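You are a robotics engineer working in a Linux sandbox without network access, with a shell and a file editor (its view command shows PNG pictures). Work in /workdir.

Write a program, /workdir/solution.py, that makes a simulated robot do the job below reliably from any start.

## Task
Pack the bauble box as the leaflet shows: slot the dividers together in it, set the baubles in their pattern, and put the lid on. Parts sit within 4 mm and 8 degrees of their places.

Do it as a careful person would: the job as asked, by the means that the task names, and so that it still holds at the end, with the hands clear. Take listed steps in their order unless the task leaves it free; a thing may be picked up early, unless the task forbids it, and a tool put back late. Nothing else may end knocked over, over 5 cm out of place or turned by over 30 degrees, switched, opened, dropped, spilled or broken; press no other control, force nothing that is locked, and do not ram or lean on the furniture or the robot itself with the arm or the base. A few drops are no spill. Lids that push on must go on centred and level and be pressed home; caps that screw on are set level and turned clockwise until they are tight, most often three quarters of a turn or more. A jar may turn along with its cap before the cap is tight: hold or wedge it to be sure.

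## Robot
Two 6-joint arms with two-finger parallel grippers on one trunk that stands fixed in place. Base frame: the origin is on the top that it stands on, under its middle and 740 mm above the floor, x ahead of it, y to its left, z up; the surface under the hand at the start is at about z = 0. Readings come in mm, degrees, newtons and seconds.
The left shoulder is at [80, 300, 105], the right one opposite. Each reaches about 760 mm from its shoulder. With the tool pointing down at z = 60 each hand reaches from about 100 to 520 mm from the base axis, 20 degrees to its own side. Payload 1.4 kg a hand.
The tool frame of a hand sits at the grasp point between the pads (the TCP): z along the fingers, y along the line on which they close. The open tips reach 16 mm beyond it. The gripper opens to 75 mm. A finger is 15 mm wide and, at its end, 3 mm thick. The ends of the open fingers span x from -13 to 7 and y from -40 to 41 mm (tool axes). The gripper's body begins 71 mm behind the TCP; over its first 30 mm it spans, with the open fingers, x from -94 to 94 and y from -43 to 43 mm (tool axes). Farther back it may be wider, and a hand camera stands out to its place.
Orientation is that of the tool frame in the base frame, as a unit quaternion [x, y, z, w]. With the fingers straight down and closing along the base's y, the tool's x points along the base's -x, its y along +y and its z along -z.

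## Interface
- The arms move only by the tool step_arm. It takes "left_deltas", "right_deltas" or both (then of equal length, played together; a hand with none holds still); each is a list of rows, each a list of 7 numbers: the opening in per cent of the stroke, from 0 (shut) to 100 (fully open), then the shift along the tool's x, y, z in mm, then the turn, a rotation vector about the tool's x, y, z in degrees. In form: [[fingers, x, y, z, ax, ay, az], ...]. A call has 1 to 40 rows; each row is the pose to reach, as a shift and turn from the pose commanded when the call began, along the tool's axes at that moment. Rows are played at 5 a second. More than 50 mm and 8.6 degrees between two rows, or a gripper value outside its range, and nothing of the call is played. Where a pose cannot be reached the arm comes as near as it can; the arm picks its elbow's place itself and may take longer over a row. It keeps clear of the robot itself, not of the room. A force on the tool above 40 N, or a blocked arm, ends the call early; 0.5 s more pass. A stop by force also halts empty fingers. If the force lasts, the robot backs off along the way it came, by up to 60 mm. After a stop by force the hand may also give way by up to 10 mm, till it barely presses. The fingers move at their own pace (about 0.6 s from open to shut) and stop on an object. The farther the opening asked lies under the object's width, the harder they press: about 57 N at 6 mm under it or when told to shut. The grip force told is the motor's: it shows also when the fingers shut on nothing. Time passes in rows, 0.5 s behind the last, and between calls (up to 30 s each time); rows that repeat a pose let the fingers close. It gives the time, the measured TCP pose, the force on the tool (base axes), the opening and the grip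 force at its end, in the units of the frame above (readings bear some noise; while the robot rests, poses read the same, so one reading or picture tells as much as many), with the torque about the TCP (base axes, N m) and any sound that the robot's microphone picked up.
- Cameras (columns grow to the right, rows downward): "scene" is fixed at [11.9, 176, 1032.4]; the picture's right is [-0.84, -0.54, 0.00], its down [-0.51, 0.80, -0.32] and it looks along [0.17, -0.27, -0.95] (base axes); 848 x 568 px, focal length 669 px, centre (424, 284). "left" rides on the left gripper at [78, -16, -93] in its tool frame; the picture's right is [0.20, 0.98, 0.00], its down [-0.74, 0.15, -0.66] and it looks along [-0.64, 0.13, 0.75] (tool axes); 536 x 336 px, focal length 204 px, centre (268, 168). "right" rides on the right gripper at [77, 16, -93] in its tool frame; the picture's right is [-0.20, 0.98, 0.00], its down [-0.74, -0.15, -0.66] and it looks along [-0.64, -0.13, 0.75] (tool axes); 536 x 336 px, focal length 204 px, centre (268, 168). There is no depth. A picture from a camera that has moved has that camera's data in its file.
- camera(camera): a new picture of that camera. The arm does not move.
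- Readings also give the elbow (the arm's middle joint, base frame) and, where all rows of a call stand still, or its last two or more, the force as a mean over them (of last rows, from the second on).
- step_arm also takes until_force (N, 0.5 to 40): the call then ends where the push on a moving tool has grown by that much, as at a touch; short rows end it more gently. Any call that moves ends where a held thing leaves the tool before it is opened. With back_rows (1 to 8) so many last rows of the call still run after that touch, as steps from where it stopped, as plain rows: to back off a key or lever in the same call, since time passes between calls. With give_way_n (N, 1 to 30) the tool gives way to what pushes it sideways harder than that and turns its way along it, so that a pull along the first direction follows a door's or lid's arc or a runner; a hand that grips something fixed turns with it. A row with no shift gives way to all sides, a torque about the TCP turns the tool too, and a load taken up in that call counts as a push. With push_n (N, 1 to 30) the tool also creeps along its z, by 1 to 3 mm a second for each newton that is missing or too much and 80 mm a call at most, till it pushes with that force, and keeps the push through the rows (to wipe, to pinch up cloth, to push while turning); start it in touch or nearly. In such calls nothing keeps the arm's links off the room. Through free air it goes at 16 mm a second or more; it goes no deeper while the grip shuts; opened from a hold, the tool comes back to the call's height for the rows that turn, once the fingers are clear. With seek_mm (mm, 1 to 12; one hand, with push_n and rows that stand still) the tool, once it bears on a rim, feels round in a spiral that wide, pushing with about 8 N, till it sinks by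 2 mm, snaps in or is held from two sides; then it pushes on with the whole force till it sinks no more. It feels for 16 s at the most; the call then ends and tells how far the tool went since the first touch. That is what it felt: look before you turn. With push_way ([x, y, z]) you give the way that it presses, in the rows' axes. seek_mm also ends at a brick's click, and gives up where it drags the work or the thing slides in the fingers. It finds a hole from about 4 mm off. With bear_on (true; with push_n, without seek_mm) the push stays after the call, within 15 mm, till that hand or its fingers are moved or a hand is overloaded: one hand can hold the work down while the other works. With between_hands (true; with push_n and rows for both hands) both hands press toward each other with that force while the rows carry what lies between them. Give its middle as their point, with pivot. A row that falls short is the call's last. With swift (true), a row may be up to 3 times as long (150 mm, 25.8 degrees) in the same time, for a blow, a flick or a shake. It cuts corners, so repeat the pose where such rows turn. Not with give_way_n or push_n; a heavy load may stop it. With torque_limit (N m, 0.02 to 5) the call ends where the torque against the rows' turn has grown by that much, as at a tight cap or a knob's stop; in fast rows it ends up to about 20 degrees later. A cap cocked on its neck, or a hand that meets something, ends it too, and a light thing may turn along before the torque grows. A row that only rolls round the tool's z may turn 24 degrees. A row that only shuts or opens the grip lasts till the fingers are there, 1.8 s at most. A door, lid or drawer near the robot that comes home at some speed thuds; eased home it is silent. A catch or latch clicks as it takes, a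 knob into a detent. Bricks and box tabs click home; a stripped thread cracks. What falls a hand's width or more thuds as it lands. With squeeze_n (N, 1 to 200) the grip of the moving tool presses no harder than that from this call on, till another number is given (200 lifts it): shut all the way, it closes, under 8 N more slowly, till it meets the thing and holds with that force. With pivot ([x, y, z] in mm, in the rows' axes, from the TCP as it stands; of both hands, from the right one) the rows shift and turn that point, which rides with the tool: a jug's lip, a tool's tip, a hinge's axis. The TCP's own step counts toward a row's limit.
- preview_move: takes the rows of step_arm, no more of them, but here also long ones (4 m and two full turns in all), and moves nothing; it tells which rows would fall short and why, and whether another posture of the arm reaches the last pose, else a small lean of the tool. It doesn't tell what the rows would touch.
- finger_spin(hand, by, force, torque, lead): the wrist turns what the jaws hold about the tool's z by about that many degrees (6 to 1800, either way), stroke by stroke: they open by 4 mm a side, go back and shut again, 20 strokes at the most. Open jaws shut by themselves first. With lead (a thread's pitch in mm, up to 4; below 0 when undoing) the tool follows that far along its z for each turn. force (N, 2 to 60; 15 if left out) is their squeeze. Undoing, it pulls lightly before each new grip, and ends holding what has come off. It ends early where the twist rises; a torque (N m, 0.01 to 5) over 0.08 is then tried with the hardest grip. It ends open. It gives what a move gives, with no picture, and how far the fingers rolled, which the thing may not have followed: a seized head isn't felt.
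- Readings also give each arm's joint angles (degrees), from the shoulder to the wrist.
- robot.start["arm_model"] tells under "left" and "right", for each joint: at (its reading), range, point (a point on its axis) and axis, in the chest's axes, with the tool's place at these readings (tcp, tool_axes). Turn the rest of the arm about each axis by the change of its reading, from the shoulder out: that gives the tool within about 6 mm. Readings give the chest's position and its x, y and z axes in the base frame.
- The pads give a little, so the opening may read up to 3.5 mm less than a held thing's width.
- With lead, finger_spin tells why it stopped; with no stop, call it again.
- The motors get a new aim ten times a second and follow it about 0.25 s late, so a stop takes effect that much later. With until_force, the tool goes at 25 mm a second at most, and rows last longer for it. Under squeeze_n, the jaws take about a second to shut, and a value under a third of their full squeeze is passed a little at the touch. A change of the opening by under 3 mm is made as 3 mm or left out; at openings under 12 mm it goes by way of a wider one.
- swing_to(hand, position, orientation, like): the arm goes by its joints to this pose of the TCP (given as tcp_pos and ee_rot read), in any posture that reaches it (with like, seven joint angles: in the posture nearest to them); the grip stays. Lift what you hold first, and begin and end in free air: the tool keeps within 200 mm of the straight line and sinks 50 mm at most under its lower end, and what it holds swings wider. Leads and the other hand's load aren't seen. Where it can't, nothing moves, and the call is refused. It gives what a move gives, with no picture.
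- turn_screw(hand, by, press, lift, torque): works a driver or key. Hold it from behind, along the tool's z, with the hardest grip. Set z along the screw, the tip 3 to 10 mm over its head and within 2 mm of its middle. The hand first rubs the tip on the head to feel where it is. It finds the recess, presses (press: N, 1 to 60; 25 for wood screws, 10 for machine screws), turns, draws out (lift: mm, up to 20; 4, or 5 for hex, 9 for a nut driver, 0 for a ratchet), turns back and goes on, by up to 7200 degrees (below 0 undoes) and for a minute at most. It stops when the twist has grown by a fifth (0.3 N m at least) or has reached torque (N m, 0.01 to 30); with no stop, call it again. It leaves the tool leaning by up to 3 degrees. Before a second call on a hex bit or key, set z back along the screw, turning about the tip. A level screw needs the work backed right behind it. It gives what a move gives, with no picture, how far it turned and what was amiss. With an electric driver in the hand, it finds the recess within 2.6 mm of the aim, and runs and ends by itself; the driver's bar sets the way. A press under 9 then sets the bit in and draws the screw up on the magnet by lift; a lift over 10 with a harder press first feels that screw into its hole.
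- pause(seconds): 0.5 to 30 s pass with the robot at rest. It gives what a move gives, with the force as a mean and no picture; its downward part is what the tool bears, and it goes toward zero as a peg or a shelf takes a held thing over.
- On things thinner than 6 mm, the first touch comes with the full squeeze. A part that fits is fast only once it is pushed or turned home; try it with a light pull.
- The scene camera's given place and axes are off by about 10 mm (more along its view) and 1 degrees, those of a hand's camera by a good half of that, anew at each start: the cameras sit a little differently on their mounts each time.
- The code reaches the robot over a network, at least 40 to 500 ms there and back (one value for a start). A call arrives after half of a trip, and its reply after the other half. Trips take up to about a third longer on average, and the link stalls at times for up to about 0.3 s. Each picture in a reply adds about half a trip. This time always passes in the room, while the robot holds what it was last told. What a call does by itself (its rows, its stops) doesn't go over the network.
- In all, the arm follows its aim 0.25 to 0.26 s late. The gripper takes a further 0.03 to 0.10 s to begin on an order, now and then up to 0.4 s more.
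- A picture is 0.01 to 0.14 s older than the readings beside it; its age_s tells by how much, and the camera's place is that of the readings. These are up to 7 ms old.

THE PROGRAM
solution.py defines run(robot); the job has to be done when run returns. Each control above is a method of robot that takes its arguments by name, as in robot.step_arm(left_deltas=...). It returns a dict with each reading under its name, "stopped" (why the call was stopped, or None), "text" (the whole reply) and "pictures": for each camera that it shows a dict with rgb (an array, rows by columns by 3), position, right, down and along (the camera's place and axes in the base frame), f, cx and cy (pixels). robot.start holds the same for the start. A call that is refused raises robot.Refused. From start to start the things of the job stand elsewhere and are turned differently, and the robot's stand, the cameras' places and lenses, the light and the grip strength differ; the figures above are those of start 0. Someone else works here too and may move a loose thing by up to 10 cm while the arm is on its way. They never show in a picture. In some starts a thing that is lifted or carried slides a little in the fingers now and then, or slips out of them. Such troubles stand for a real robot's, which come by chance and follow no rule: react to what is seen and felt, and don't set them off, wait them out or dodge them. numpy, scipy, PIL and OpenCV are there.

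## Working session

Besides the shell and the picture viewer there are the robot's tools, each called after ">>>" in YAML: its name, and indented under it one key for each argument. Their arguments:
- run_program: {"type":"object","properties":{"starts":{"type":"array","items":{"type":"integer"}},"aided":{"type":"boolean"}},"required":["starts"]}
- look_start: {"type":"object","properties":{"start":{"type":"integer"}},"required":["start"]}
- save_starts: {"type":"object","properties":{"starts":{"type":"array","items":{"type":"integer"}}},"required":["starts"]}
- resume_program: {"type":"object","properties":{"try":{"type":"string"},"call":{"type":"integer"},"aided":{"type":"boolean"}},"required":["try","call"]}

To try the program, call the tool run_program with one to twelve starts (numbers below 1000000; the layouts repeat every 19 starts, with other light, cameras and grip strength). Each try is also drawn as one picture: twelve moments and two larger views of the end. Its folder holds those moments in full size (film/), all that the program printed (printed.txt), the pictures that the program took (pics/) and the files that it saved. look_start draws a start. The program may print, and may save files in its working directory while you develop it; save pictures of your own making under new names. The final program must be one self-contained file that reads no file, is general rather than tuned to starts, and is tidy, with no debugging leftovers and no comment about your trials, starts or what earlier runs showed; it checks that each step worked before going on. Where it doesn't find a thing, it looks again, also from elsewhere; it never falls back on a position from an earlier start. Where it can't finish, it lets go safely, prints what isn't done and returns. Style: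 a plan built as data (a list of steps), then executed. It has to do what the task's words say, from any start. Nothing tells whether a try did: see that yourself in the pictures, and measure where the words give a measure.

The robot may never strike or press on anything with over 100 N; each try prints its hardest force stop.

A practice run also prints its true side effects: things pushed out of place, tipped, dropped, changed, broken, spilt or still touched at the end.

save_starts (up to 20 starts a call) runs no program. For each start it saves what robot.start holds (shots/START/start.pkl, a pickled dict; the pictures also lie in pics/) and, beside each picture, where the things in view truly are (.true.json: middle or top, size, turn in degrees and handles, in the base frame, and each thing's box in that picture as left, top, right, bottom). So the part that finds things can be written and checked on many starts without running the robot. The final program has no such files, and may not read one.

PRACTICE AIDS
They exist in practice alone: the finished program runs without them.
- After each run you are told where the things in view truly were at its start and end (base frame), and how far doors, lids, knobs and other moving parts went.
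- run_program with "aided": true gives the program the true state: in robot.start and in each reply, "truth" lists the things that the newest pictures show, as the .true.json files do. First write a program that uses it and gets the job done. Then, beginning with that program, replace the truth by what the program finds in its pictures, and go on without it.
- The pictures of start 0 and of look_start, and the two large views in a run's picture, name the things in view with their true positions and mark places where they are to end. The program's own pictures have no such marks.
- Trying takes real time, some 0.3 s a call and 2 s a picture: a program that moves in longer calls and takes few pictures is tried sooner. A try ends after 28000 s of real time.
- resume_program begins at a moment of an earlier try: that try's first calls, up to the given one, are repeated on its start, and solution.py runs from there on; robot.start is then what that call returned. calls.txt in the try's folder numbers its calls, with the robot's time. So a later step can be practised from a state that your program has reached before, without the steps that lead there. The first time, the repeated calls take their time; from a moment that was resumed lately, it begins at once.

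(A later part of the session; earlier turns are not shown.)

>>> run_program:
  starts: [347,341,342,343,344,345,346,348,353,354,359,366]

```text
start 347: the program ran to its end; ended at 1064 s after 532 calls; force stops 0; side effects: none; picture: runs/064_start347/film.png
truly, at the start (base frame, mm): bauble box middle [352.0, 47.0, 27.0], turned 83.0 degrees; red divider middle [416.0, 294.0, 26.0], turned -91.0 degrees; red divider middle [464.0, 293.0, 26.0], turned -91.0 degrees; green divider middle [412.0, -220.0, 26.0], turned -90.0 degrees; green divider middle [460.0, -220.0, 26.0], turned -90.0 degrees; silver bauble middle [135.0, -336.0, 17.0], turned -61.0 degrees; gold bauble middle [164.0, -188.0, 21.0], turned 59.0 degrees; gold bauble middle [230.0, -220.0, 33.0], turned -90.0 degrees; gold bauble middle [354.0, -284.0, 33.0], turned -90.0 degrees; gold bauble middle [292.0, -156.0, 33.0], turned -90.0 degrees; red bauble middle [292.0, -220.0, 33.0], turned -90.0 degrees; red bauble middle [354.0, -156.0, 33.0], turned -90.0 degrees; red bauble middle [292.0, -284.0, 33.0], turned -90.0 degrees; red bauble middle [354.0, -220.0, 33.0], turned -90.0 degrees; window lid middle [267.0, 263.0, 37.0], turned 86.0 degrees; parts board middle [344.0, 296.0, 8.0], turned -91.0 degrees
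truly, at the end (base frame, mm): bauble box middle [349.0, 53.0, 27.0], turned 83.0 degrees; red divider middle [372.0, 50.0, 24.0], turned -97.0 degrees; red divider middle [326.0, 56.0, 24.0], turned -97.0 degrees; green divider middle [346.0, 30.0, 24.0], turned 173.0 degrees; green divider middle [352.0, 75.0, 24.0], turned 173.0 degrees; silver bauble middle [350.0, 54.0, 25.0], turned 81.0 degrees; gold bauble middle [303.0, 61.0, 25.0], turned 104.0 degrees; gold bauble middle [345.0, 9.0, 25.0], turned -59.0 degrees; gold bauble middle [396.0, 48.0, 25.0], turned -48.0 degrees; gold bauble middle [355.0, 100.0, 25.0], turned -80.0 degrees; red bauble middle [296.0, 12.0, 25.0], turned -56.0 degrees; red bauble middle [308.0, 105.0, 25.0], turned -59.0 degrees; red bauble middle [402.0, 94.0, 25.0], turned -48.0 degrees; red bauble middle [391.0, 2.0, 25.0], turned -56.0 degrees; window lid middle [350.0, 53.0, 58.0], turned 83.0 degrees; parts board middle [344.0, 296.0, 8.0], turned -91.0 degrees
The box is packed.

start 341: the program ran to its end; ended at 876 s after 516 calls; force stops 0; side effects: none; picture: runs/064_start341/film.png
truly, at the start (base frame, mm): bauble box middle [321.0, 178.0, 27.0], turned -162.0 degrees; red divider middle [366.0, 408.0, 26.0], turned -88.0 degrees; red divider middle [414.0, 410.0, 26.0], turned -88.0 degrees; green divider middle [362.0, -70.0, 26.0], turned -90.0 degrees; green divider middle [410.0, -70.0, 26.0], turned -90.0 degrees; silver bauble middle [180.0, -134.0, 33.0], turned -90.0 degrees; gold bauble middle [124.0, -29.0, 21.0], turned -19.0 degrees; gold bauble middle [97.0, -102.0, 21.0], turned -11.0 degrees; gold bauble middle [304.0, -134.0, 33.0], turned -90.0 degrees; gold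 bauble middle [239.0, -68.0, 33.0], turned 141.0 degrees; red bauble middle [297.0, -228.0, 17.0], turned -54.0 degrees; red bauble middle [304.0, -6.0, 33.0], turned -90.0 degrees; red bauble middle [242.0, -134.0, 33.0], turned -90.0 degrees; red bauble middle [304.0, -70.0, 33.0], turned -90.0 degrees; window lid middle [253.0, 371.0, 37.0], turned -174.0 degrees; parts board middle [294.0, 406.0, 8.0], turned -88.0 degrees
truly, at the end (base frame, mm): bauble box middle [314.0, 182.0, 27.0], turned -162.0 degrees; red divider middle [321.0, 160.0, 24.0], turned -162.0 degrees; red divider middle [307.0, 204.0, 24.0], turned -161.0 degrees; green divider middle [292.0, 175.0, 24.0], turned -72.0 degrees; green divider middle [336.0, 189.0, 24.0], turned -72.0 degrees; silver bauble middle [314.0, 181.0, 25.0], turned -42.0 degrees; gold bauble middle [299.0, 227.0, 25.0], turned 50.0 degrees; gold bauble middle [328.0, 138.0, 25.0], turned 50.0 degrees; gold bauble middle [268.0, 166.0, 25.0], turned -92.0 degrees; gold bauble middle [357.0, 197.0, 25.0], turned 90.0 degrees; red bauble middle [373.0, 153.0, 25.0], turned -128.0 degrees; red bauble middle [344.0, 241.0, 25.0], turned -57.0 degrees; red bauble middle [283.0, 122.0, 25.0], turned -61.0 degrees; red bauble middle [254.0, 211.0, 25.0], turned -62.0 degrees; window lid middle [314.0, 181.0, 58.0], turned 109.0 degrees; parts board middle [295.0, 406.0, 8.0], turned -88.0 degrees
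The box is packed.

start 342: the program ran to its end; ended at 722 s after 482 calls; force stops 0; side effects: none; picture: runs/064_start342/film.png
truly, at the start (base frame, mm): bauble box middle [242.0, -104.0, 27.0], turned 54.0 degrees; red divider middle [421.0, 176.0, 26.0], turned -87.0 degrees; red divider middle [469.0, 178.0, 26.0], turned -87.0 degrees; green divider middle [419.0, -330.0, 26.0], turned -91.0 degrees; green divider middle [467.0, -331.0, 26.0], turned -91.0 degrees; silver bauble middle [171.0, -332.0, 21.0], turned 88.0 degrees; gold bauble middle [131.0, -252.0, 21.0], turned -92.0 degrees; gold bauble middle [182.0, -399.0, 21.0], turned -113.0 degrees; gold bauble middle [360.0, -393.0, 33.0], turned -91.0 degrees; gold bauble middle [301.0, -264.0, 33.0], turned -91.0 degrees; red bauble middle [299.0, -328.0, 33.0], turned -91.0 degrees; red bauble middle [363.0, -265.0, 33.0], turned -91.0 degrees; red bauble middle [298.0, -392.0, 33.0], turned -91.0 degrees; red bauble middle [361.0, -329.0, 33.0], turned -91.0 degrees; window lid middle [267.0, 188.0, 37.0], turned -67.0 degrees; parts board middle [347.0, -329.0, 8.0], turned -91.0 degrees
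truly, at the end (base frame, mm): bauble box middle [244.0, -102.0, 27.0], turned 53.0 degrees; red divider middle [262.0, -116.0, 24.0], turned -127.0 degrees; red divider middle [225.0, -88.0, 24.0], turned -127.0 degrees; green divider middle [230.0, -120.0, 24.0], turned -37.0 degrees; green divider middle [258.0, -84.0, 24.0], turned -37.0 degrees; silver bauble middle [243.0, -103.0, 25.0], turned 171.0 degrees; gold bauble middle [206.0, -74.0, 25.0], turned -99.0 degrees; gold bauble middle [215.0, -140.0, 25.0], turned -19.0 degrees; gold bauble middle [281.0, -130.0, 25.0], turned -39.0 degrees; gold bauble middle [272.0, -65.0, 25.0], turned -58.0 degrees; red bauble middle [178.0, -110.0, 25.0], turned -30.0 degrees; red bauble middle [236.0, -37.0, 25.0], turned -48.0 degrees; red bauble middle [309.0, -93.0, 25.0], turned -29.0 degrees; red bauble middle [252.0, -169.0, 25.0], turned -58.0 degrees; window lid middle [243.0, -102.0, 58.0], turned -127.0 degrees; parts board middle [347.0, -329.0, 8.0], turned -91.0 degrees
The box is packed.

start 343: the program ran to its end; ended at 800 s after 458 calls; force stops 0; side effects: none; picture: runs/064_start343/film.png
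truly, at the start (base frame, mm): bauble box middle [302.0, 149.0, 27.0], turned -137.0 degrees; red divider middle [402.0, 393.0, 26.0], turned -90.0 degrees; red divider middle [450.0, 392.0, 26.0], turned -90.0 degrees; green divider middle [417.0, -105.0, 26.0], turned -92.0 degrees; green divider middle [465.0, -107.0, 26.0], turned -92.0 degrees; silver bauble middle [233.0, -162.0, 33.0], turned -92.0 degrees; gold bauble middle [169.0, -42.0, 21.0], turned -23.0 degrees; gold bauble middle [135.0, -190.0, 21.0], turned -173.0 degrees; gold bauble middle [357.0, -167.0, 33.0], turned -92.0 degrees; gold bauble middle [300.0, -36.0, 33.0], turned -92.0 degrees; red bauble middle [297.0, -100.0, 33.0], turned -92.0 degrees; red bauble middle [362.0, -39.0, 33.0], turned -92.0 degrees; red bauble middle [295.0, -164.0, 33.0], turned -92.0 degrees; red bauble middle [359.0, -103.0, 33.0], turned -92.0 degrees; window lid middle [272.0, 457.0, 37.0], turned -36.0 degrees; parts board middle [330.0, 393.0, 8.0], turned -90.0 degrees
truly, at the end (base frame, mm): bauble box middle [298.0, 147.0, 27.0], turned -137.0 degrees; red divider middle [314.0, 131.0, 24.0], turned -137.0 degrees; red divider middle [283.0, 164.0, 24.0], turned -137.0 degrees; green divider middle [282.0, 132.0, 24.0], turned -47.0 degrees; green divider middle [316.0, 163.0, 24.0], turned -47.0 degrees; silver bauble middle [298.0, 146.0, 25.0], turned -59.0 degrees; gold bauble middle [267.0, 182.0, 25.0], turned 20.0 degrees; gold bauble middle [331.0, 115.0, 25.0], turned -151.0 degrees; gold bauble middle [264.0, 117.0, 25.0], turned -51.0 degrees; gold bauble middle [332.0, 179.0, 25.0], turned -69.0 degrees; red bauble middle [230.0, 151.0, 25.0], turned -69.0 degrees; red bauble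 middle [299.0, 215.0, 25.0], turned -68.0 degrees; red bauble middle [363.0, 145.0, 25.0], turned -62.0 degrees; red bauble middle [297.0, 82.0, 25.0], turned -71.0 degrees; window lid middle [297.0, 147.0, 58.0], turned -137.0 degrees; parts board middle [330.0, 393.0, 8.0], turned -90.0 degrees
The box is packed.

start 344: the program ran to its end; ended at 748 s after 509 calls; force stops 0; side effects: none; picture: runs/064_start344/film.png
truly, at the start (base frame, mm): bauble box middle [325.0, 198.0, 27.0], turned -97.0 degrees; red divider middle [415.0, 497.0, 26.0], turned -91.0 degrees; red divider middle [463.0, 496.0, 26.0], turned -91.0 degrees; green divider middle [418.0, -50.0, 26.0], turned -87.0 degrees; green divider middle [466.0, -47.0, 26.0], turned -87.0 degrees; silver bauble middle [155.0, -77.0, 21.0], turned -117.0 degrees; gold bauble middle [142.0, 0.0, 21.0], turned -52.0 degrees; gold bauble middle [154.0, 93.0, 21.0], turned -5.0 degrees; gold bauble middle [364.0, -117.0, 33.0], turned -87.0 degrees; gold bauble middle [294.0, 7.0, 33.0], turned -87.0 degrees; red bauble middle [298.0, -57.0, 33.0], turned -87.0 degrees; red bauble middle [433.0, 104.0, 17.0], turned -90.0 degrees; red bauble middle [302.0, -121.0, 33.0], turned -87.0 degrees; red bauble middle [360.0, -53.0, 33.0], turned -87.0 degrees; window lid middle [276.0, 543.0, 37.0], turned 51.0 degrees; box leaflet middle [613.0, 208.0, 133.0], turned -89.0 degrees
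truly, at the end (base frame, mm): bauble box middle [324.0, 195.0, 27.0], turned -98.0 degrees; red divider middle [347.0, 192.0, 24.0], turned -98.0 degrees; red divider middle [302.0, 198.0, 24.0], turned -98.0 degrees; green divider middle [321.0, 172.0, 24.0], turned -8.0 degrees; green divider middle [328.0, 217.0, 24.0], turned -8.0 degrees; silver bauble middle [326.0, 196.0, 25.0], turned -64.0 degrees; gold bauble middle [320.0, 147.0, 25.0], turned -10.0 degrees; gold bauble middle [331.0, 241.0, 25.0], turned 36.0 degrees; gold bauble middle [371.0, 190.0, 25.0], turned -59.0 degrees; gold bauble middle [278.0, 200.0, 25.0], turned -65.0 degrees; red bauble middle [271.0, 156.0, 25.0], turned -65.0 degrees; red bauble middle [285.0, 247.0, 25.0], turned 80.0 degrees; red bauble middle [378.0, 235.0, 25.0], turned -34.0 degrees; red bauble middle [365.0, 142.0, 25.0], turned -66.0 degrees; window lid middle [325.0, 195.0, 58.0], turned -8.0 degrees; parts board middle [343.0, 498.0, 8.0], turned -91.0 degrees
The box is packed.

start 345: the program ran to its end; ended at 981 s after 585 calls; force stops 0; side effects: none; picture: runs/064_start345/film.png
truly, at the start (base frame, mm): bauble box middle [392.0, 55.0, 27.0], turned -60.0 degrees; red divider middle [395.0, 301.0, 26.0], turned -92.0 degrees; red divider middle [443.0, 300.0, 26.0], turned -92.0 degrees; green divider middle [432.0, -168.0, 26.0], turned -89.0 degrees; green divider middle [480.0, -167.0, 26.0], turned -89.0 degrees; silver bauble middle [152.0, -143.0, 21.0], turned 68.0 degrees; gold bauble middle [140.0, -64.0, 21.0], turned 49.0 degrees; gold bauble middle [375.0, -233.0, 33.0], turned -89.0 degrees; red bauble middle [312.0, -170.0, 33.0], turned -89.0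 degrees; red bauble middle [373.0, -105.0, 33.0], turned -89.0 degrees; red bauble middle [313.0, -234.0, 33.0], turned -89.0 degrees; red bauble middle [459.0, -322.0, 17.0], turned -148.0 degrees; window lid middle [277.0, 398.0, 37.0], turned -132.0 degrees; parts board middle [323.0, 303.0, 8.0], turned -92.0 degrees; parts board middle [360.0, -169.0, 8.0], turned -89.0 degrees; box leaflet middle [615.0, 70.0, 133.0], turned -90.0 degrees
truly, at the end (base frame, mm): bauble box middle [388.0, 54.0, 27.0], turned -59.0 degrees; red divider middle [408.0, 66.0, 24.0], turned 121.0 degrees; red divider middle [368.0, 43.0, 24.0], turned 121.0 degrees; green divider middle [400.0, 35.0, 24.0], turned -149.0 degrees; green divider middle [376.0, 74.0, 24.0], turned -150.0 degrees; silver bauble middle [388.0, 53.0, 25.0], turned 91.0 degrees; gold bauble middle [348.0, 30.0, 25.0], turned 71.0 degrees; gold bauble middle [427.0, 79.0, 25.0], turned 136.0 degrees; gold bauble middle [412.0, 14.0, 25.0], turned -54.0 degrees; gold bauble middle [363.0, 94.0, 25.0], turned -80.0 degrees; red bauble middle [371.0, -10.0, 25.0], turned -80.0 degrees; red bauble middle [323.0, 70.0, 25.0], turned -68.0 degrees; red bauble middle [451.0, 39.0, 25.0], turned -58.0 degrees; red bauble middle [402.0, 119.0, 25.0], turned -97.0 degrees; window lid middle [387.0, 55.0, 58.0], turned 121.0 degrees; parts board middle [323.0, 303.0, 8.0], turned -92.0 degrees
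red bauble in the second corner: the red bauble in the second corner doesn't sit right
The box is packed.

start 346: the program ran to its end; ended at 968 s after 530 calls; force stops 0; side effects: none; picture: runs/064_start346/film.png
truly, at the start (base frame, mm): bauble box middle [340.0, 195.0, 27.0], turned -63.0 degrees; red divider middle [430.0, 467.0, 26.0], turned -89.0 degrees; red divider middle [478.0, 467.0, 26.0], turned -89.0 degrees; green divider middle [421.0, -56.0, 26.0], turned -90.0 degrees; green divider middle [469.0, -56.0, 26.0], turned -90.0 degrees; silver bauble middle [144.0, 10.0, 21.0], turned 8.0 degrees; gold bauble middle [167.0, -87.0, 21.0], turned 53.0 degrees; gold bauble middle [167.0, 71.0, 21.0], turned -47.0 degrees; gold bauble middle [363.0, -121.0, 33.0], turned -90.0 degrees; gold bauble middle [301.0, 7.0, 33.0], turned -90.0 degrees; red bauble middle [423.0, 108.0, 17.0], turned 90.0 degrees; red bauble middle [363.0, 7.0, 33.0], turned -90.0 degrees; red bauble middle [301.0, -121.0, 33.0], turned -90.0 degrees; red bauble middle [363.0, -57.0, 33.0], turned -90.0 degrees; window lid middle [274.0, 470.0, 37.0], turned -176.0 degrees; parts board middle [358.0, 466.0, 8.0], turned -89.0 degrees
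truly, at the end (base frame, mm): bauble box middle [333.0, 198.0, 27.0], turned -64.0 degrees; red divider middle [353.0, 208.0, 24.0], turned 116.0 degrees; red divider middle [312.0, 187.0, 24.0], turned 116.0 degrees; green divider middle [343.0, 177.0, 24.0], turned 26.0 degrees; green divider middle [323.0, 218.0, 24.0], turned 26.0 degrees; silver bauble middle [333.0, 197.0, 25.0], turned 56.0 degrees; gold bauble middle [373.0, 219.0, 25.0], turned 110.0 degrees; gold bauble middle [312.0, 239.0, 25.0], turned -1.0 degrees; gold bauble middle [353.0, 156.0, 25.0], turned -64.0 degrees; gold bauble middle [291.0, 176.0, 25.0], turned -64.0 degrees; red bauble middle [268.0, 219.0, 25.0], turned -105.0 degrees; red bauble middle [311.0, 134.0, 25.0], turned -82.0 degrees; red bauble middle [352.0, 260.0, 25.0], turned -35.0 degrees; red bauble middle [395.0, 177.0, 25.0], turned -64.0 degrees; window lid middle [333.0, 197.0, 58.0], turned 116.0 degrees; parts board middle [358.0, 466.0, 8.0], turned -89.0 degrees
red bauble in the first corner: the red bauble doesn't lie as it did
red bauble in the first corner: the red bauble in the first corner doesn't sit right
The box is packed.

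start 348: the program ran to its end; ended at 851 s after 495 calls; force stops 0; side effects: none; picture: runs/064_start348/film.png
truly, at the start (base frame, mm): bauble box middle [308.0, 183.0, 27.0], turned 79.0 degrees; red divider middle [423.0, 467.0, 26.0], turned -86.0 degrees; red divider middle [470.0, 470.0, 26.0], turned -86.0 degrees; green divider middle [412.0, -20.0, 26.0], turned -90.0 degrees; green divider middle [460.0, -20.0, 26.0], turned -90.0 degrees; silver bauble middle [142.0, -9.0, 21.0], turned -45.0 degrees; gold bauble middle [147.0, -98.0, 21.0], turned -6.0 degrees; gold bauble middle [153.0, 56.0, 21.0], turned -10.0 degrees; gold bauble middle [302.0, -172.0, 17.0], turned -180.0 degrees; gold bauble middle [292.0, 44.0, 33.0], turned -90.0 degrees; red bauble middle [292.0, -20.0, 33.0], turned -90.0 degrees; red bauble middle [354.0, 44.0, 33.0], turned -90.0 degrees; red bauble middle [292.0, -84.0, 33.0], turned -90.0 degrees; red bauble middle [354.0, -20.0, 33.0], turned -90.0 degrees; window lid middle [309.0, 369.0, 37.0], turned -83.0 degrees; parts board middle [351.0, 461.0, 8.0], turned -86.0 degrees
truly, at the end (base frame, mm): bauble box middle [304.0, 182.0, 27.0], turned 80.0 degrees; red divider middle [327.0, 178.0, 24.0], turned -101.0 degrees; red divider middle [282.0, 186.0, 24.0], turned -101.0 degrees; green divider middle [300.0, 159.0, 24.0], turned -10.0 degrees; green divider middle [309.0, 205.0, 24.0], turned -10.0 degrees; silver bauble middle [304.0, 182.0, 25.0], turned 5.0 degrees; gold bauble middle [297.0, 135.0, 25.0], turned 45.0 degrees; gold bauble middle [258.0, 191.0, 25.0], turned 29.0 degrees; gold bauble middle [350.0, 173.0, 25.0], turned 10.0 degrees; gold bauble middle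 [313.0, 228.0, 25.0], turned -60.0 degrees; red bauble middle [249.0, 146.0, 25.0], turned -71.0 degrees; red bauble middle [265.0, 236.0, 25.0], turned -70.0 degrees; red bauble middle [359.0, 220.0, 25.0], turned -41.0 degrees; red bauble middle [341.0, 127.0, 25.0], turned -70.0 degrees; window lid middle [305.0, 182.0, 58.0], turned -100.0 degrees; parts board middle [351.0, 461.0, 8.0], turned -86.0 degrees
The box is packed.

start 353: the program ran to its end; ended at 930 s after 570 calls; force stops 0; side effects: none; picture: runs/064_start353/film.png
truly, at the start (base frame, mm): bauble box middle [261.0, 35.0, 27.0], turned 75.0 degrees; red divider middle [402.0, 289.0, 26.0], turned -100.0 degrees; red divider middle [449.0, 280.0, 26.0], turned -100.0 degrees; green divider middle [412.0, -220.0, 26.0], turned -90.0 degrees; green divider middle [460.0, -220.0, 26.0], turned -90.0 degrees; silver bauble middle [142.0, -327.0, 21.0], turned -100.0 degrees; gold bauble middle [230.0, -156.0, 33.0], turned -90.0 degrees; gold bauble middle [156.0, -201.0, 21.0], turned -38.0 degrees; gold bauble middle [354.0, -284.0, 33.0], turned -90.0 degrees; gold bauble middle [292.0, -156.0, 33.0], turned -90.0 degrees; red bauble middle [292.0, -220.0, 33.0], turned -90.0 degrees; red bauble middle [449.0, -61.0, 17.0], turned -162.0 degrees; red bauble middle [292.0, -284.0, 33.0], turned -90.0 degrees; red bauble middle [394.0, -387.0, 17.0], turned -127.0 degrees; window lid middle [288.0, 366.0, 37.0], turned 113.0 degrees; parts board middle [331.0, 301.0, 8.0], turned -100.0 degrees
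truly, at the end (base frame, mm): bauble box middle [264.0, 39.0, 27.0], turned 75.0 degrees; red divider middle [286.0, 33.0, 24.0], turned 75.0 degrees; red divider middle [242.0, 45.0, 24.0], turned 75.0 degrees; green divider middle [258.0, 16.0, 24.0], turned -15.0 degrees; green divider middle [270.0, 60.0, 24.0], turned -15.0 degrees; silver bauble middle [265.0, 39.0, 25.0], turned 14.0 degrees; gold bauble middle [218.0, 51.0, 25.0], turned -66.0 degrees; gold bauble middle [251.0, -6.0, 25.0], turned -4.0 degrees; gold bauble middle [309.0, 27.0, 25.0], turned -35.0 degrees; gold bauble middle [277.0, 84.0, 25.0], turned -57.0 degrees; red bauble middle [207.0, 5.0, 25.0], turned -45.0 degrees; red bauble middle [232.0, 97.0, 25.0], turned -56.0 degrees; red bauble middle [297.0, -19.0, 25.0], turned -43.0 degrees; red bauble middle [322.0, 72.0, 25.0], turned -65.0 degrees; window lid middle [265.0, 39.0, 58.0], turned 75.0 degrees; parts board middle [332.0, 301.0, 8.0], turned -100.0 degrees
The box is packed.

start 354: the program ran to its end; ended at 1198 s after 774 calls; force stops 0; side effects: none; picture: runs/064_start354/film.png
truly, at the start (base frame, mm): bauble box middle [272.0, 119.0, 27.0], turned -51.0 degrees; red divider middle [411.0, 365.0, 26.0], turned -90.0 degrees; red divider middle [459.0, 365.0, 26.0], turned -90.0 degrees; green divider middle [412.0, -120.0, 26.0], turned -90.0 degrees; green divider middle [460.0, -120.0, 26.0], turned -90.0 degrees; silver bauble middle [136.0, -201.0, 17.0], turned 107.0 degrees; gold bauble middle [152.0, -32.0, 21.0], turned 128.0 degrees; gold bauble middle [145.0, -114.0, 21.0], turned 112.0 degrees; gold bauble middle [470.0, -273.0, 18.0], turned 125.0 degrees; gold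 bauble middle [292.0, -56.0, 33.0], turned -90.0 degrees; red bauble middle [292.0, -120.0, 33.0], turned -90.0 degrees; red bauble middle [354.0, -56.0, 33.0], turned -90.0 degrees; red bauble middle [292.0, -184.0, 33.0], turned -90.0 degrees; red bauble middle [354.0, -120.0, 33.0], turned -90.0 degrees; window lid middle [274.0, 456.0, 37.0], turned 8.0 degrees; parts board middle [339.0, 365.0, 8.0], turned -90.0 degrees
truly, at the end (base frame, mm): bauble box middle [266.0, 117.0, 27.0], turned -51.0 degrees; red divider middle [284.0, 132.0, 24.0], turned 129.0 degrees; red divider middle [249.0, 102.0, 24.0], turned 129.0 degrees; green divider middle [281.0, 99.0, 24.0], turned -140.0 degrees; green divider middle [252.0, 135.0, 24.0], turned -138.0 degrees; silver bauble middle [267.0, 117.0, 25.0], turned -45.0 degrees; gold bauble middle [238.0, 155.0, 25.0], turned 157.0 degrees; gold bauble middle [297.0, 80.0, 25.0], turned 149.0 degrees; gold bauble middle [301.0, 148.0, 25.0], turned -133.0 degrees; gold bauble middle [230.0, 88.0, 25.0], turned -82.0 degrees; red bauble middle [260.0, 52.0, 25.0], turned -74.0 degrees; red bauble middle [199.0, 125.0, 24.0], turned -49.0 degrees; red bauble middle [273.0, 185.0, 25.0], turned -50.0 degrees; red bauble middle [332.0, 111.0, 25.0], turned -72.0 degrees; window lid middle [267.0, 118.0, 58.0], turned -51.0 degrees; parts board middle [339.0, 365.0, 8.0], turned -90.0 degrees
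red bauble in the first corner: the red bauble has slipped out
red bauble in the first corner: the red bauble in the first corner doesn't sit right
red bauble in the first corner: the red bauble in the first corner doesn't sit right
red bauble in the first corner: no hand can take the red bauble to its place
red bauble in the first corner: no hand can take the red bauble to its place
red bauble in the first corner: no hand can take the red bauble to its place
Not done: red bauble in the first corner

start 359: the program ran to its end; ended at 1035 s after 682 calls; force stops 0; side effects: none; picture: runs/064_start359/film.png
truly, at the start (base frame, mm): bauble box middle [271.0, 139.0, 27.0], turned -17.0 degrees; red divider middle [426.0, 385.0, 26.0], turned -87.0 degrees; red divider middle [473.0, 387.0, 26.0], turned -87.0 degrees; green divider middle [412.0, -120.0, 26.0], turned -90.0 degrees; green divider middle [460.0, -120.0, 26.0], turned -90.0 degrees; silver bauble middle [173.0, -160.0, 21.0], turned -8.0 degrees; gold bauble middle [146.0, -232.0, 21.0], turned 61.0 degrees; gold bauble middle [153.0, -26.0, 21.0], turned -169.0 degrees; gold bauble middle [468.0, 34.0, 17.0], turned -154.0 degrees; gold bauble middle [292.0, -56.0, 33.0], turned -90.0 degrees; red bauble middle [325.0, 32.0, 17.0], turned -180.0 degrees; red bauble middle [354.0, -56.0, 33.0], turned -90.0 degrees; red bauble middle [379.0, -276.0, 17.0], turned -40.0 degrees; red bauble middle [354.0, -120.0, 33.0], turned -90.0 degrees; window lid middle [285.0, 461.0, 36.0], turned -131.0 degrees; parts board middle [354.0, 381.0, 8.0], turned -87.0 degrees
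truly, at the end (base frame, mm): bauble box middle [266.0, 138.0, 27.0], turned -16.0 degrees; red divider middle [273.0, 160.0, 24.0], turned 164.0 degrees; red divider middle [259.0, 116.0, 24.0], turned -16.0 degrees; green divider middle [288.0, 132.0, 24.0], turned -106.0 degrees; green divider middle [244.0, 145.0, 24.0], turned -107.0 degrees; silver bauble middle [266.0, 137.0, 25.0], turned 25.0 degrees; gold bauble middle [279.0, 182.0, 25.0], turned 134.0 degrees; gold bauble middle [221.0, 150.0, 25.0], turned -131.0 degrees; gold bauble middle [310.0, 124.0, 25.0], turned 132.0 degrees; gold bauble middle [252.0, 93.0, 25.0], turned -77.0 degrees; red bauble middle [207.0, 108.0, 25.0], turned 178.0 degrees; red bauble middle [297.0, 79.0, 25.0], turned -77.0 degrees; red bauble middle [235.0, 194.0, 25.0], turned -117.0 degrees; red bauble middle [323.0, 169.0, 25.0], turned -68.0 degrees; window lid middle [266.0, 137.0, 58.0], turned 164.0 degrees; parts board middle [354.0, 381.0, 8.0], turned -87.0 degrees
The box is packed.

start 366: the program ran to its end; ended at 973 s after 542 calls; force stops 0; side effects: none; picture: runs/064_start366/film.png
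truly, at the start (base frame, mm): bauble box middle [352.0, 47.0, 27.0], turned 83.0 degrees; red divider middle [416.0, 294.0, 26.0], turned -91.0 degrees; red divider middle [464.0, 293.0, 26.0], turned -91.0 degrees; green divider middle [412.0, -220.0, 26.0], turned -90.0 degrees; green divider middle [460.0, -220.0, 26.0], turned -90.0 degrees; silver bauble middle [135.0, -336.0, 17.0], turned -61.0 degrees; gold bauble middle [164.0, -188.0, 21.0], turned 59.0 degrees; gold bauble middle [354.0, -284.0, 33.0], turned -90.0 degrees; red bauble middle [292.0, -220.0, 33.0], turned -90.0 degrees; red bauble middle [354.0, -156.0, 33.0], turned -90.0 degrees; red bauble middle [292.0, -284.0, 33.0], turned -90.0 degrees; red bauble middle [354.0, -220.0, 33.0], turned -90.0 degrees; window lid middle [267.0, 263.0, 37.0], turned 86.0 degrees; parts board middle [344.0, 296.0, 8.0], turned -91.0 degrees; parts board middle [340.0, -220.0, 8.0], turned -90.0 degrees; box leaflet middle [615.0, 20.0, 133.0], turned -90.0 degrees
truly, at the end (base frame, mm): bauble box middle [349.0, 55.0, 27.0], turned 83.0 degrees; red divider middle [371.0, 52.0, 24.0], turned -97.0 degrees; red divider middle [326.0, 58.0, 24.0], turned -97.0 degrees; green divider middle [346.0, 32.0, 24.0], turned 173.0 degrees; green divider middle [352.0, 78.0, 24.0], turned 172.0 degrees; silver bauble middle [349.0, 56.0, 25.0], turned 59.0 degrees; gold bauble middle [302.0, 61.0, 25.0], turned 102.0 degrees; gold bauble middle [344.0, 9.0, 25.0], turned -58.0 degrees; gold bauble middle [396.0, 50.0, 25.0], turned -48.0 degrees; gold bauble middle [355.0, 103.0, 25.0], turned -68.0 degrees; red bauble middle [296.0, 15.0, 25.0], turned -56.0 degrees; red bauble middle [308.0, 109.0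, 25.0], turned -48.0 degrees; red bauble middle [401.0, 97.0, 25.0], turned -47.0 degrees; red bauble middle [390.0, 4.0, 25.0], turned -55.0 degrees; window lid middle [349.0, 55.0, 58.0], turned 83.0 degrees; parts board middle [344.0, 296.0, 8.0], turned -91.0 degrees
The box is packed.
```

```bash
cd /workdir; cat > tmp/end064.txt <<'E'
347: bauble box middle [349.0, 53.0, 27.0], turned 83.0 degrees; red divider middle [372.0, 50.0, 24.0], turned -97.0 degrees; red divider middle [326.0, 56.0, 24.0], turned -97.0 degrees; green divider middle [346.0, 30.0, 24.0], turned 173.0 degrees; green divider middle [352.0, 75.0, 24.0], turned 173.0 degrees; silver bauble middle [350.0, 54.0, 25.0], turned 81.0 degrees; gold bauble middle [303.0, 61.0, 25.0], turned 104.0 degrees; gold bauble middle [345.0, 9.0, 25.0], turned -59.0 degrees; gold bauble middle [396.0, 48.0, 25.0], turned -48.0 degrees; gold bauble middle [355.0, 100.0, 25.0], turned -80.0 degrees; red bauble middle [296.0, 12.0, 25.0], turned -56.0 degrees; red bauble middle [308.0, 105.0, 25.0], turned -59.0 degrees; red bauble middle [402.0, 94.0, 25.0], turned -48.0 degrees; red bauble middle [391.0, 2.0, 25.0], turned -56.0 degrees; window lid middle [350.0, 53.0, 58.0], turned 83.0 degrees
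341: bauble box middle [314.0, 182.0, 27.0], turned -162.0 degrees; red divider middle [321.0, 160.0, 24.0], turned -162.0 degrees; red divider middle [307.0, 204.0, 24.0], turned -161.0 degrees; green divider middle [292.0, 175.0, 24.0], turned -72.0 degrees; green divider middle [336.0, 189.0, 24.0], turned -72.0 degrees; silver bauble middle [314.0, 181.0, 25.0], turned -42.0 degrees; gold bauble middle [299.0, 227.0, 25.0], turned 50.0 degrees; gold bauble middle [328.0, 138.0, 25.0], turned 50.0 degrees; gold bauble middle [268.0, 166.0, 25.0], turned -92.0 degrees; gold bauble middle [357.0, 197.0, 25.0], turned 90.0 degrees; red bauble middle [373.0, 153.0, 25.0], turned -128.0 degrees; red bauble middle [344.0, 241.0, 25.0], turned -57.0 degrees; red bauble middle [283.0, 122.0, 25.0], turned -61.0 degrees; red bauble middle [254.0, 211.0, 25.0], turned -62.0 degrees; window lid middle [314.0, 181.0, 58.0], turned 109.0 degrees
342: bauble box middle [244.0, -102.0, 27.0], turned 53.0 degrees; red divider middle [262.0, -116.0, 24.0], turned -127.0 degrees; red divider middle [225.0, -88.0, 24.0], turned -127.0 degrees; green divider middle [230.0, -120.0, 24.0], turned -37.0 degrees; green divider middle [258.0, -84.0, 24.0], turned -37.0 degrees; silver bauble middle [243.0, -103.0, 25.0], turned 171.0 degrees; gold bauble middle [206.0, -74.0, 25.0], turned -99.0 degrees; gold bauble middle [215.0, -140.0, 25.0], turned -19.0 degrees; gold bauble middle [281.0, -130.0, 25.0], turned -39.0 degrees; gold bauble middle [272.0, -65.0, 25.0], turned -58.0 degrees; red bauble middle [178.0, -110.0, 25.0], turned -30.0 degrees; red bauble middle [236.0, -37.0, 25.0], turned -48.0 degrees; red bauble middle [309.0, -93.0, 25.0], turned -29.0 degrees; red bauble middle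 [252.0, -169.0, 25.0], turned -58.0 degrees; window lid middle [243.0, -102.0, 58.0], turned -127.0 degrees
343: bauble box middle [298.0, 147.0, 27.0], turned -137.0 degrees; red divider middle [314.0, 131.0, 24.0], turned -137.0 degrees; red divider middle [283.0, 164.0, 24.0], turned -137.0 degrees; green divider middle [282.0, 132.0, 24.0], turned -47.0 degrees; green divider middle [316.0, 163.0, 24.0], turned -47.0 degrees; silver bauble middle [298.0, 146.0, 25.0], turned -59.0 degrees; gold bauble middle [267.0, 182.0, 25.0], turned 20.0 degrees; gold bauble middle [331.0, 115.0, 25.0], turned -151.0 degrees; gold bauble middle [264.0, 117.0, 25.0], turned -51.0 degrees; gold bauble middle [332.0, 179.0, 25.0], turned -69.0 degrees; red bauble middle [230.0, 151.0, 25.0], turned -69.0 degrees; red bauble middle [299.0, 215.0, 25.0], turned -68.0 degrees; red bauble middle [363.0, 145.0, 25.0], turned -62.0 degrees; red bauble middle [297.0, 82.0, 25.0], turned -71.0 degrees; window lid middle [297.0, 147.0, 58.0], turned -137.0 degrees
344: bauble box middle [324.0, 195.0, 27.0], turned -98.0 degrees; red divider middle [347.0, 192.0, 24.0], turned -98.0 degrees; red divider middle [302.0, 198.0, 24.0], turned -98.0 degrees; green divider middle [321.0, 172.0, 24.0], turned -8.0 degrees; green divider middle [328.0, 217.0, 24.0], turned -8.0 degrees; silver bauble middle [326.0, 196.0, 25.0], turned -64.0 degrees; gold bauble middle [320.0, 147.0, 25.0], turned -10.0 degrees; gold bauble middle [331.0, 241.0, 25.0], turned 36.0 degrees; gold bauble middle [371.0, 190.0, 25.0], turned -59.0 degrees; gold bauble middle [278.0, 200.0, 25.0], turned -65.0 degrees; red bauble middle [271.0, 156.0, 25.0], turned -65.0 degrees; red bauble middle [285.0, 247.0, 25.0], turned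 80.0 degrees; red bauble middle [378.0, 235.0, 25.0], turned -34.0 degrees; red bauble middle [365.0, 142.0, 25.0], turned -66.0 degrees; window lid middle [325.0, 195.0, 58.0], turned -8.0 degrees
345: bauble box middle [388.0, 54.0, 27.0], turned -59.0 degrees; red divider middle [408.0, 66.0, 24.0], turned 121.0 degrees; red divider middle [368.0, 43.0, 24.0], turned 121.0 degrees; green divider middle [400.0, 35.0, 24.0], turned -149.0 degrees; green divider middle [376.0, 74.0, 24.0], turned -150.0 degrees; silver bauble middle [388.0, 53.0, 25.0], turned 91.0 degrees; gold bauble middle [348.0, 30.0, 25.0], turned 71.0 degrees; gold bauble middle [427.0, 79.0, 25.0], turned 136.0 degrees; gold bauble middle [412.0, 14.0, 25.0], turned -54.0 degrees; gold bauble middle [363.0, 94.0, 25.0], turned -80.0 degrees; red bauble middle [371.0, -10.0, 25.0], turned -80.0 degrees; red bauble middle [323.0, 70.0, 25.0], turned -68.0 degrees; red bauble middle [451.0, 39.0, 25.0], turned -58.0 degrees; red bauble middle [402.0, 119.0, 25.0], turned -97.0 degrees; window lid middle [387.0, 55.0, 58.0], turned 121.0 degrees
346: bauble box middle [333.0, 198.0, 27.0], turned -64.0 degrees; red divider middle [353.0, 208.0, 24.0], turned 116.0 degrees; red divider middle [312.0, 187.0, 24.0], turned 116.0 degrees; green divider middle [343.0, 177.0, 24.0], turned 26.0 degrees; green divider middle [323.0, 218.0, 24.0], turned 26.0 degrees; silver bauble middle [333.0, 197.0, 25.0], turned 56.0 degrees; gold bauble middle [373.0, 219.0, 25.0], turned 110.0 degrees; gold bauble middle [312.0, 239.0, 25.0], turned -1.0 degrees; gold bauble middle [353.0, 156.0, 25.0], turned -64.0 degrees; gold bauble middle [291.0, 176.0, 25.0], turned -64.0 degrees; red bauble middle [268.0, 219.0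, 25.0], turned -105.0 degrees; red bauble middle [311.0, 134.0, 25.0], turned -82.0 degrees; red bauble middle [352.0, 260.0, 25.0], turned -35.0 degrees; red bauble middle [395.0, 177.0, 25.0], turned -64.0 degrees; window lid middle [333.0, 197.0, 58.0], turned 116.0 degrees
348: bauble box middle [304.0, 182.0, 27.0], turned 80.0 degrees; red divider middle [327.0, 178.0, 24.0], turned -101.0 degrees; red divider middle [282.0, 186.0, 24.0], turned -101.0 degrees; green divider middle [300.0, 159.0, 24.0], turned -10.0 degrees; green divider middle [309.0, 205.0, 24.0], turned -10.0 degrees; silver bauble middle [304.0, 182.0, 25.0], turned 5.0 degrees; gold bauble middle [297.0, 135.0, 25.0], turned 45.0 degrees; gold bauble middle [258.0, 191.0, 25.0], turned 29.0 degrees; gold bauble middle [350.0, 173.0, 25.0], turned 10.0 degrees; gold bauble middle [313.0, 228.0, 25.0], turned -60.0 degrees; red bauble middle [249.0, 146.0, 25.0], turned -71.0 degrees; red bauble middle [265.0, 236.0, 25.0], turned -70.0 degrees; red bauble middle [359.0, 220.0, 25.0], turned -41.0 degrees; red bauble middle [341.0, 127.0, 25.0], turned -70.0 degrees; window lid middle [305.0, 182.0, 58.0], turned -100.0 degrees
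353: bauble box middle [264.0, 39.0, 27.0], turned 75.0 degrees; red divider middle [286.0, 33.0, 24.0], turned 75.0 degrees; red divider middle [242.0, 45.0, 24.0], turned 75.0 degrees; green divider middle [258.0, 16.0, 24.0], turned -15.0 degrees; green divider middle [270.0, 60.0, 24.0], turned -15.0 degrees; silver bauble middle [265.0, 39.0, 25.0], turned 14.0 degrees; gold bauble middle [218.0, 51.0, 25.0], turned -66.0 degrees; gold bauble middle [251.0, -6.0, 25.0], turned -4.0 degrees; gold bauble middle [309.0, 27.0, 25.0], turned -35.0 degrees; gold bauble middle [277.0, 84.0, 25.0], turned -57.0 degrees; red bauble middle [207.0, 5.0, 25.0], turned -45.0 degrees; red bauble middle [232.0, 97.0, 25.0], turned -56.0 degrees; red bauble middle [297.0, -19.0, 25.0], turned -43.0 degrees; red bauble middle [322.0, 72.0, 25.0], turned -65.0 degrees; window lid middle [265.0, 39.0, 58.0], turned 75.0 degrees
354: bauble box middle [266.0, 117.0, 27.0], turned -51.0 degrees; red divider middle [284.0, 132.0, 24.0], turned 129.0 degrees; red divider middle [249.0, 102.0, 24.0], turned 129.0 degrees; green divider middle [281.0, 99.0, 24.0], turned -140.0 degrees; green divider middle [252.0, 135.0, 24.0], turned -138.0 degrees; silver bauble middle [267.0, 117.0, 25.0], turned -45.0 degrees; gold bauble middle [238.0, 155.0, 25.0], turned 157.0 degrees; gold bauble middle [297.0, 80.0, 25.0], turned 149.0 degrees; gold bauble middle [301.0, 148.0, 25.0], turned -133.0 degrees; gold bauble middle [230.0, 88.0, 25.0], turned -82.0 degrees; red bauble middle [260.0, 52.0, 25.0], turned -74.0 degrees; red bauble middle [199.0, 125.0, 24.0], turned -49.0 degrees; red bauble middle [273.0, 185.0, 25.0], turned -50.0 degrees; red bauble middle [332.0, 111.0, 25.0], turned -72.0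 degrees; window lid middle [267.0, 118.0, 58.0], turned -51.0 degrees
359: bauble box middle [266.0, 138.0, 27.0], turned -16.0 degrees; red divider middle [273.0, 160.0, 24.0], turned 164.0 degrees; red divider middle [259.0, 116.0, 24.0], turned -16.0 degrees; green divider middle [288.0, 132.0, 24.0], turned -106.0 degrees; green divider middle [244.0, 145.0, 24.0], turned -107.0 degrees; silver bauble middle [266.0, 137.0, 25.0], turned 25.0 degrees; gold bauble middle [279.0, 182.0, 25.0], turned 134.0 degrees; gold bauble middle [221.0, 150.0, 25.0], turned -131.0 degrees; gold bauble middle [310.0, 124.0, 25.0], turned 132.0 degrees; gold bauble middle [252.0, 93.0, 25.0], turned -77.0 degrees; red bauble middle [207.0, 108.0, 25.0], turned 178.0 degrees; red bauble middle [297.0, 79.0, 25.0], turned -77.0 degrees; red bauble middle [235.0, 194.0, 25.0], turned -117.0 degrees; red bauble middle [323.0, 169.0, 25.0], turned -68.0 degrees; window lid middle [266.0, 137.0, 58.0], turned 164.0 degrees
366: bauble box middle [349.0, 55.0, 27.0], turned 83.0 degrees; red divider middle [371.0, 52.0, 24.0], turned -97.0 degrees; red divider middle [326.0, 58.0, 24.0], turned -97.0 degrees; green divider middle [346.0, 32.0, 24.0], turned 173.0 degrees; green divider middle [352.0, 78.0, 24.0], turned 172.0 degrees; silver bauble middle [349.0, 56.0, 25.0], turned 59.0 degrees; gold bauble middle [302.0, 61.0, 25.0], turned 102.0 degrees; gold bauble middle [344.0, 9.0, 25.0], turned -58.0 degrees; gold bauble middle [396.0, 50.0, 25.0], turned -48.0 degrees; gold bauble middle [355.0, 103.0, 25.0], turned -68.0 degrees; red bauble middle [296.0, 15.0, 25.0], turned -56.0 degrees; red bauble middle [308.0, 109.0, 25.0], turned -48.0 degrees; red bauble middle [401.0, 97.0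, 25.0], turned -47.0 degrees; red bauble middle [390.0, 4.0, 25.0], turned -55.0 degrees; window lid middle [349.0, 55.0, 58.0], turned 83.0 degrees
E
python3 tmp/check_end.py tmp/end064.txt | sed 's/np.float64//g'; cd tmp; python3 t131.py 064_start354 "(440,700)" "(199,124,35)"; awk '$1>440 && $1<700 && $4=="camera"' ../runs/064_start354/calls.txt | wc -l
```

```text
347 9 {'divider': (1.3), 'bauble': (3.2), 'lid': (1.0)} {'divider': [24.0], 'bauble': [25.0], 'lid': [58.0]} yaw 0
341 9 {'divider': (0.4), 'bauble': (2.0), 'lid': (1.0)} {'divider': [24.0], 'bauble': [25.0], 'lid': [58.0]} yaw 1.0
342 9 {'divider': (0.8), 'bauble': (1.7), 'lid': (1.0)} {'divider': [24.0], 'bauble': [25.0], 'lid': [58.0]} yaw 0
343 9 {'divider': (1.6), 'bauble': (2.6), 'lid': (1.0)} {'divider': [24.0], 'bauble': [25.0], 'lid': [58.0]} yaw 0
344 9 {'divider': (1.5), 'bauble': (2.9), 'lid': (1.0)} {'divider': [24.0], 'bauble': [25.0], 'lid': [58.0]} yaw 0
345 9 {'divider': (1.1), 'bauble': (2.1), 'lid': (1.4)} {'divider': [24.0], 'bauble': [25.0], 'lid': [58.0]} yaw 1.0
346 9 {'divider': (1.2), 'bauble': (2.8), 'lid': (1.0)} {'divider': [24.0], 'bauble': [25.0], 'lid': [58.0]} yaw 0
348 9 {'divider': (1.1), 'bauble': (2.2), 'lid': (1.0)} {'divider': [24.0], 'bauble': [25.0], 'lid': [58.0]} yaw 1.0
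353 9 {'divider': (1.7), 'bauble': (1.3), 'lid': (1.0)} {'divider': [24.0], 'bauble': [25.0], 'lid': [58.0]} yaw 0
354 9 {'divider': (1.3), 'bauble': (2.2), 'lid': (1.4)} {'divider': [24.0], 'bauble': [24.0, 25.0], 'lid': [58.0]} yaw 3.0
359 9 {'divider': (0.8), 'bauble': (2.5), 'lid': (1.0)} {'divider': [24.0], 'bauble': [25.0], 'lid': [58.0]} yaw 1.0
366 9 {'divider': (1.3), 'bauble': (1.6), 'lid': 0} {'divider': [24.0], 'bauble': [25.0], 'lid': [58.0]} yaw 1.0
{'position': [116.5, 79.1, 174.5], 'right': [-0.4586, 0.8844, 0.0867], 'down': [0.5825, 0.2255, 0.7809], 'along': [0.6711, 0.4086, -0.6186], 'f': 204.5, 'cx': 268.0, 'cy': 168.0, 'age_s': 0.117}
56
```

View /workdir/tmp/s.png

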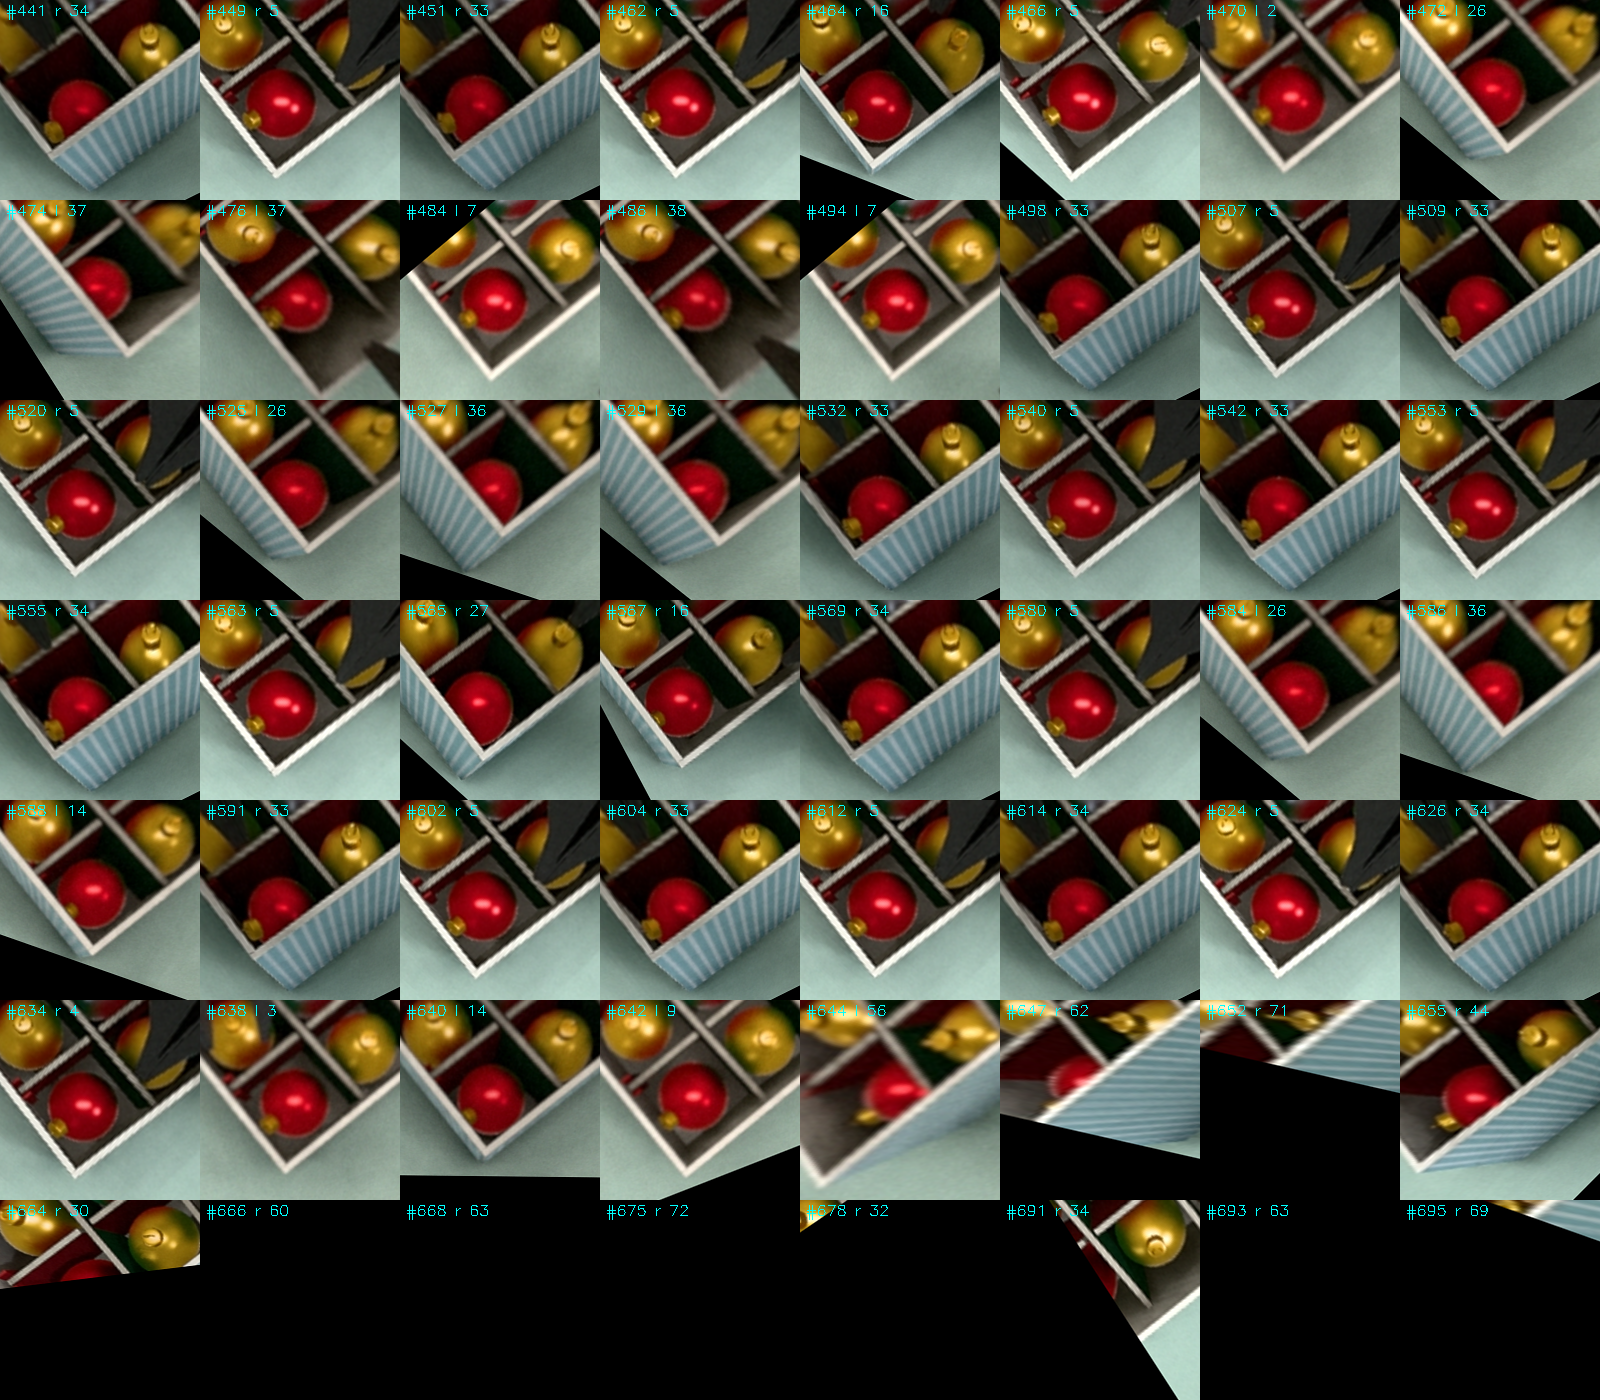

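```bash
cd /workdir; cmp solution.py runs/064_start366/solution.py && echo "solution.py is the version last run"; python3 -m py_compile solution.py && echo compiles; grep -c "truth\|open(\|pickle" solution.py; grep -n "^import\|^from" solution.py; for s in 342 343 344 345 346 348 353 354 359 366; do echo "$s: $(tail -1 runs/064_start$s/printed.txt)"; done
```

```text
solution.py is the version last run
compiles
0
6:import collections
7:import itertools
9:import cv2
10:import numpy as np
11:from scipy.ndimage import median_filter, uniform_filter1d
12:from scipy.spatial.transform import Rotation
342: The box is packed.
343: The box is packed.
344: The box is packed.
345: The box is packed.
346: The box is packed.
348: The box is packed.
353: The box is packed.
354: Not done: red bauble in the first corner
359: The box is packed.
366: The box is packed.
```

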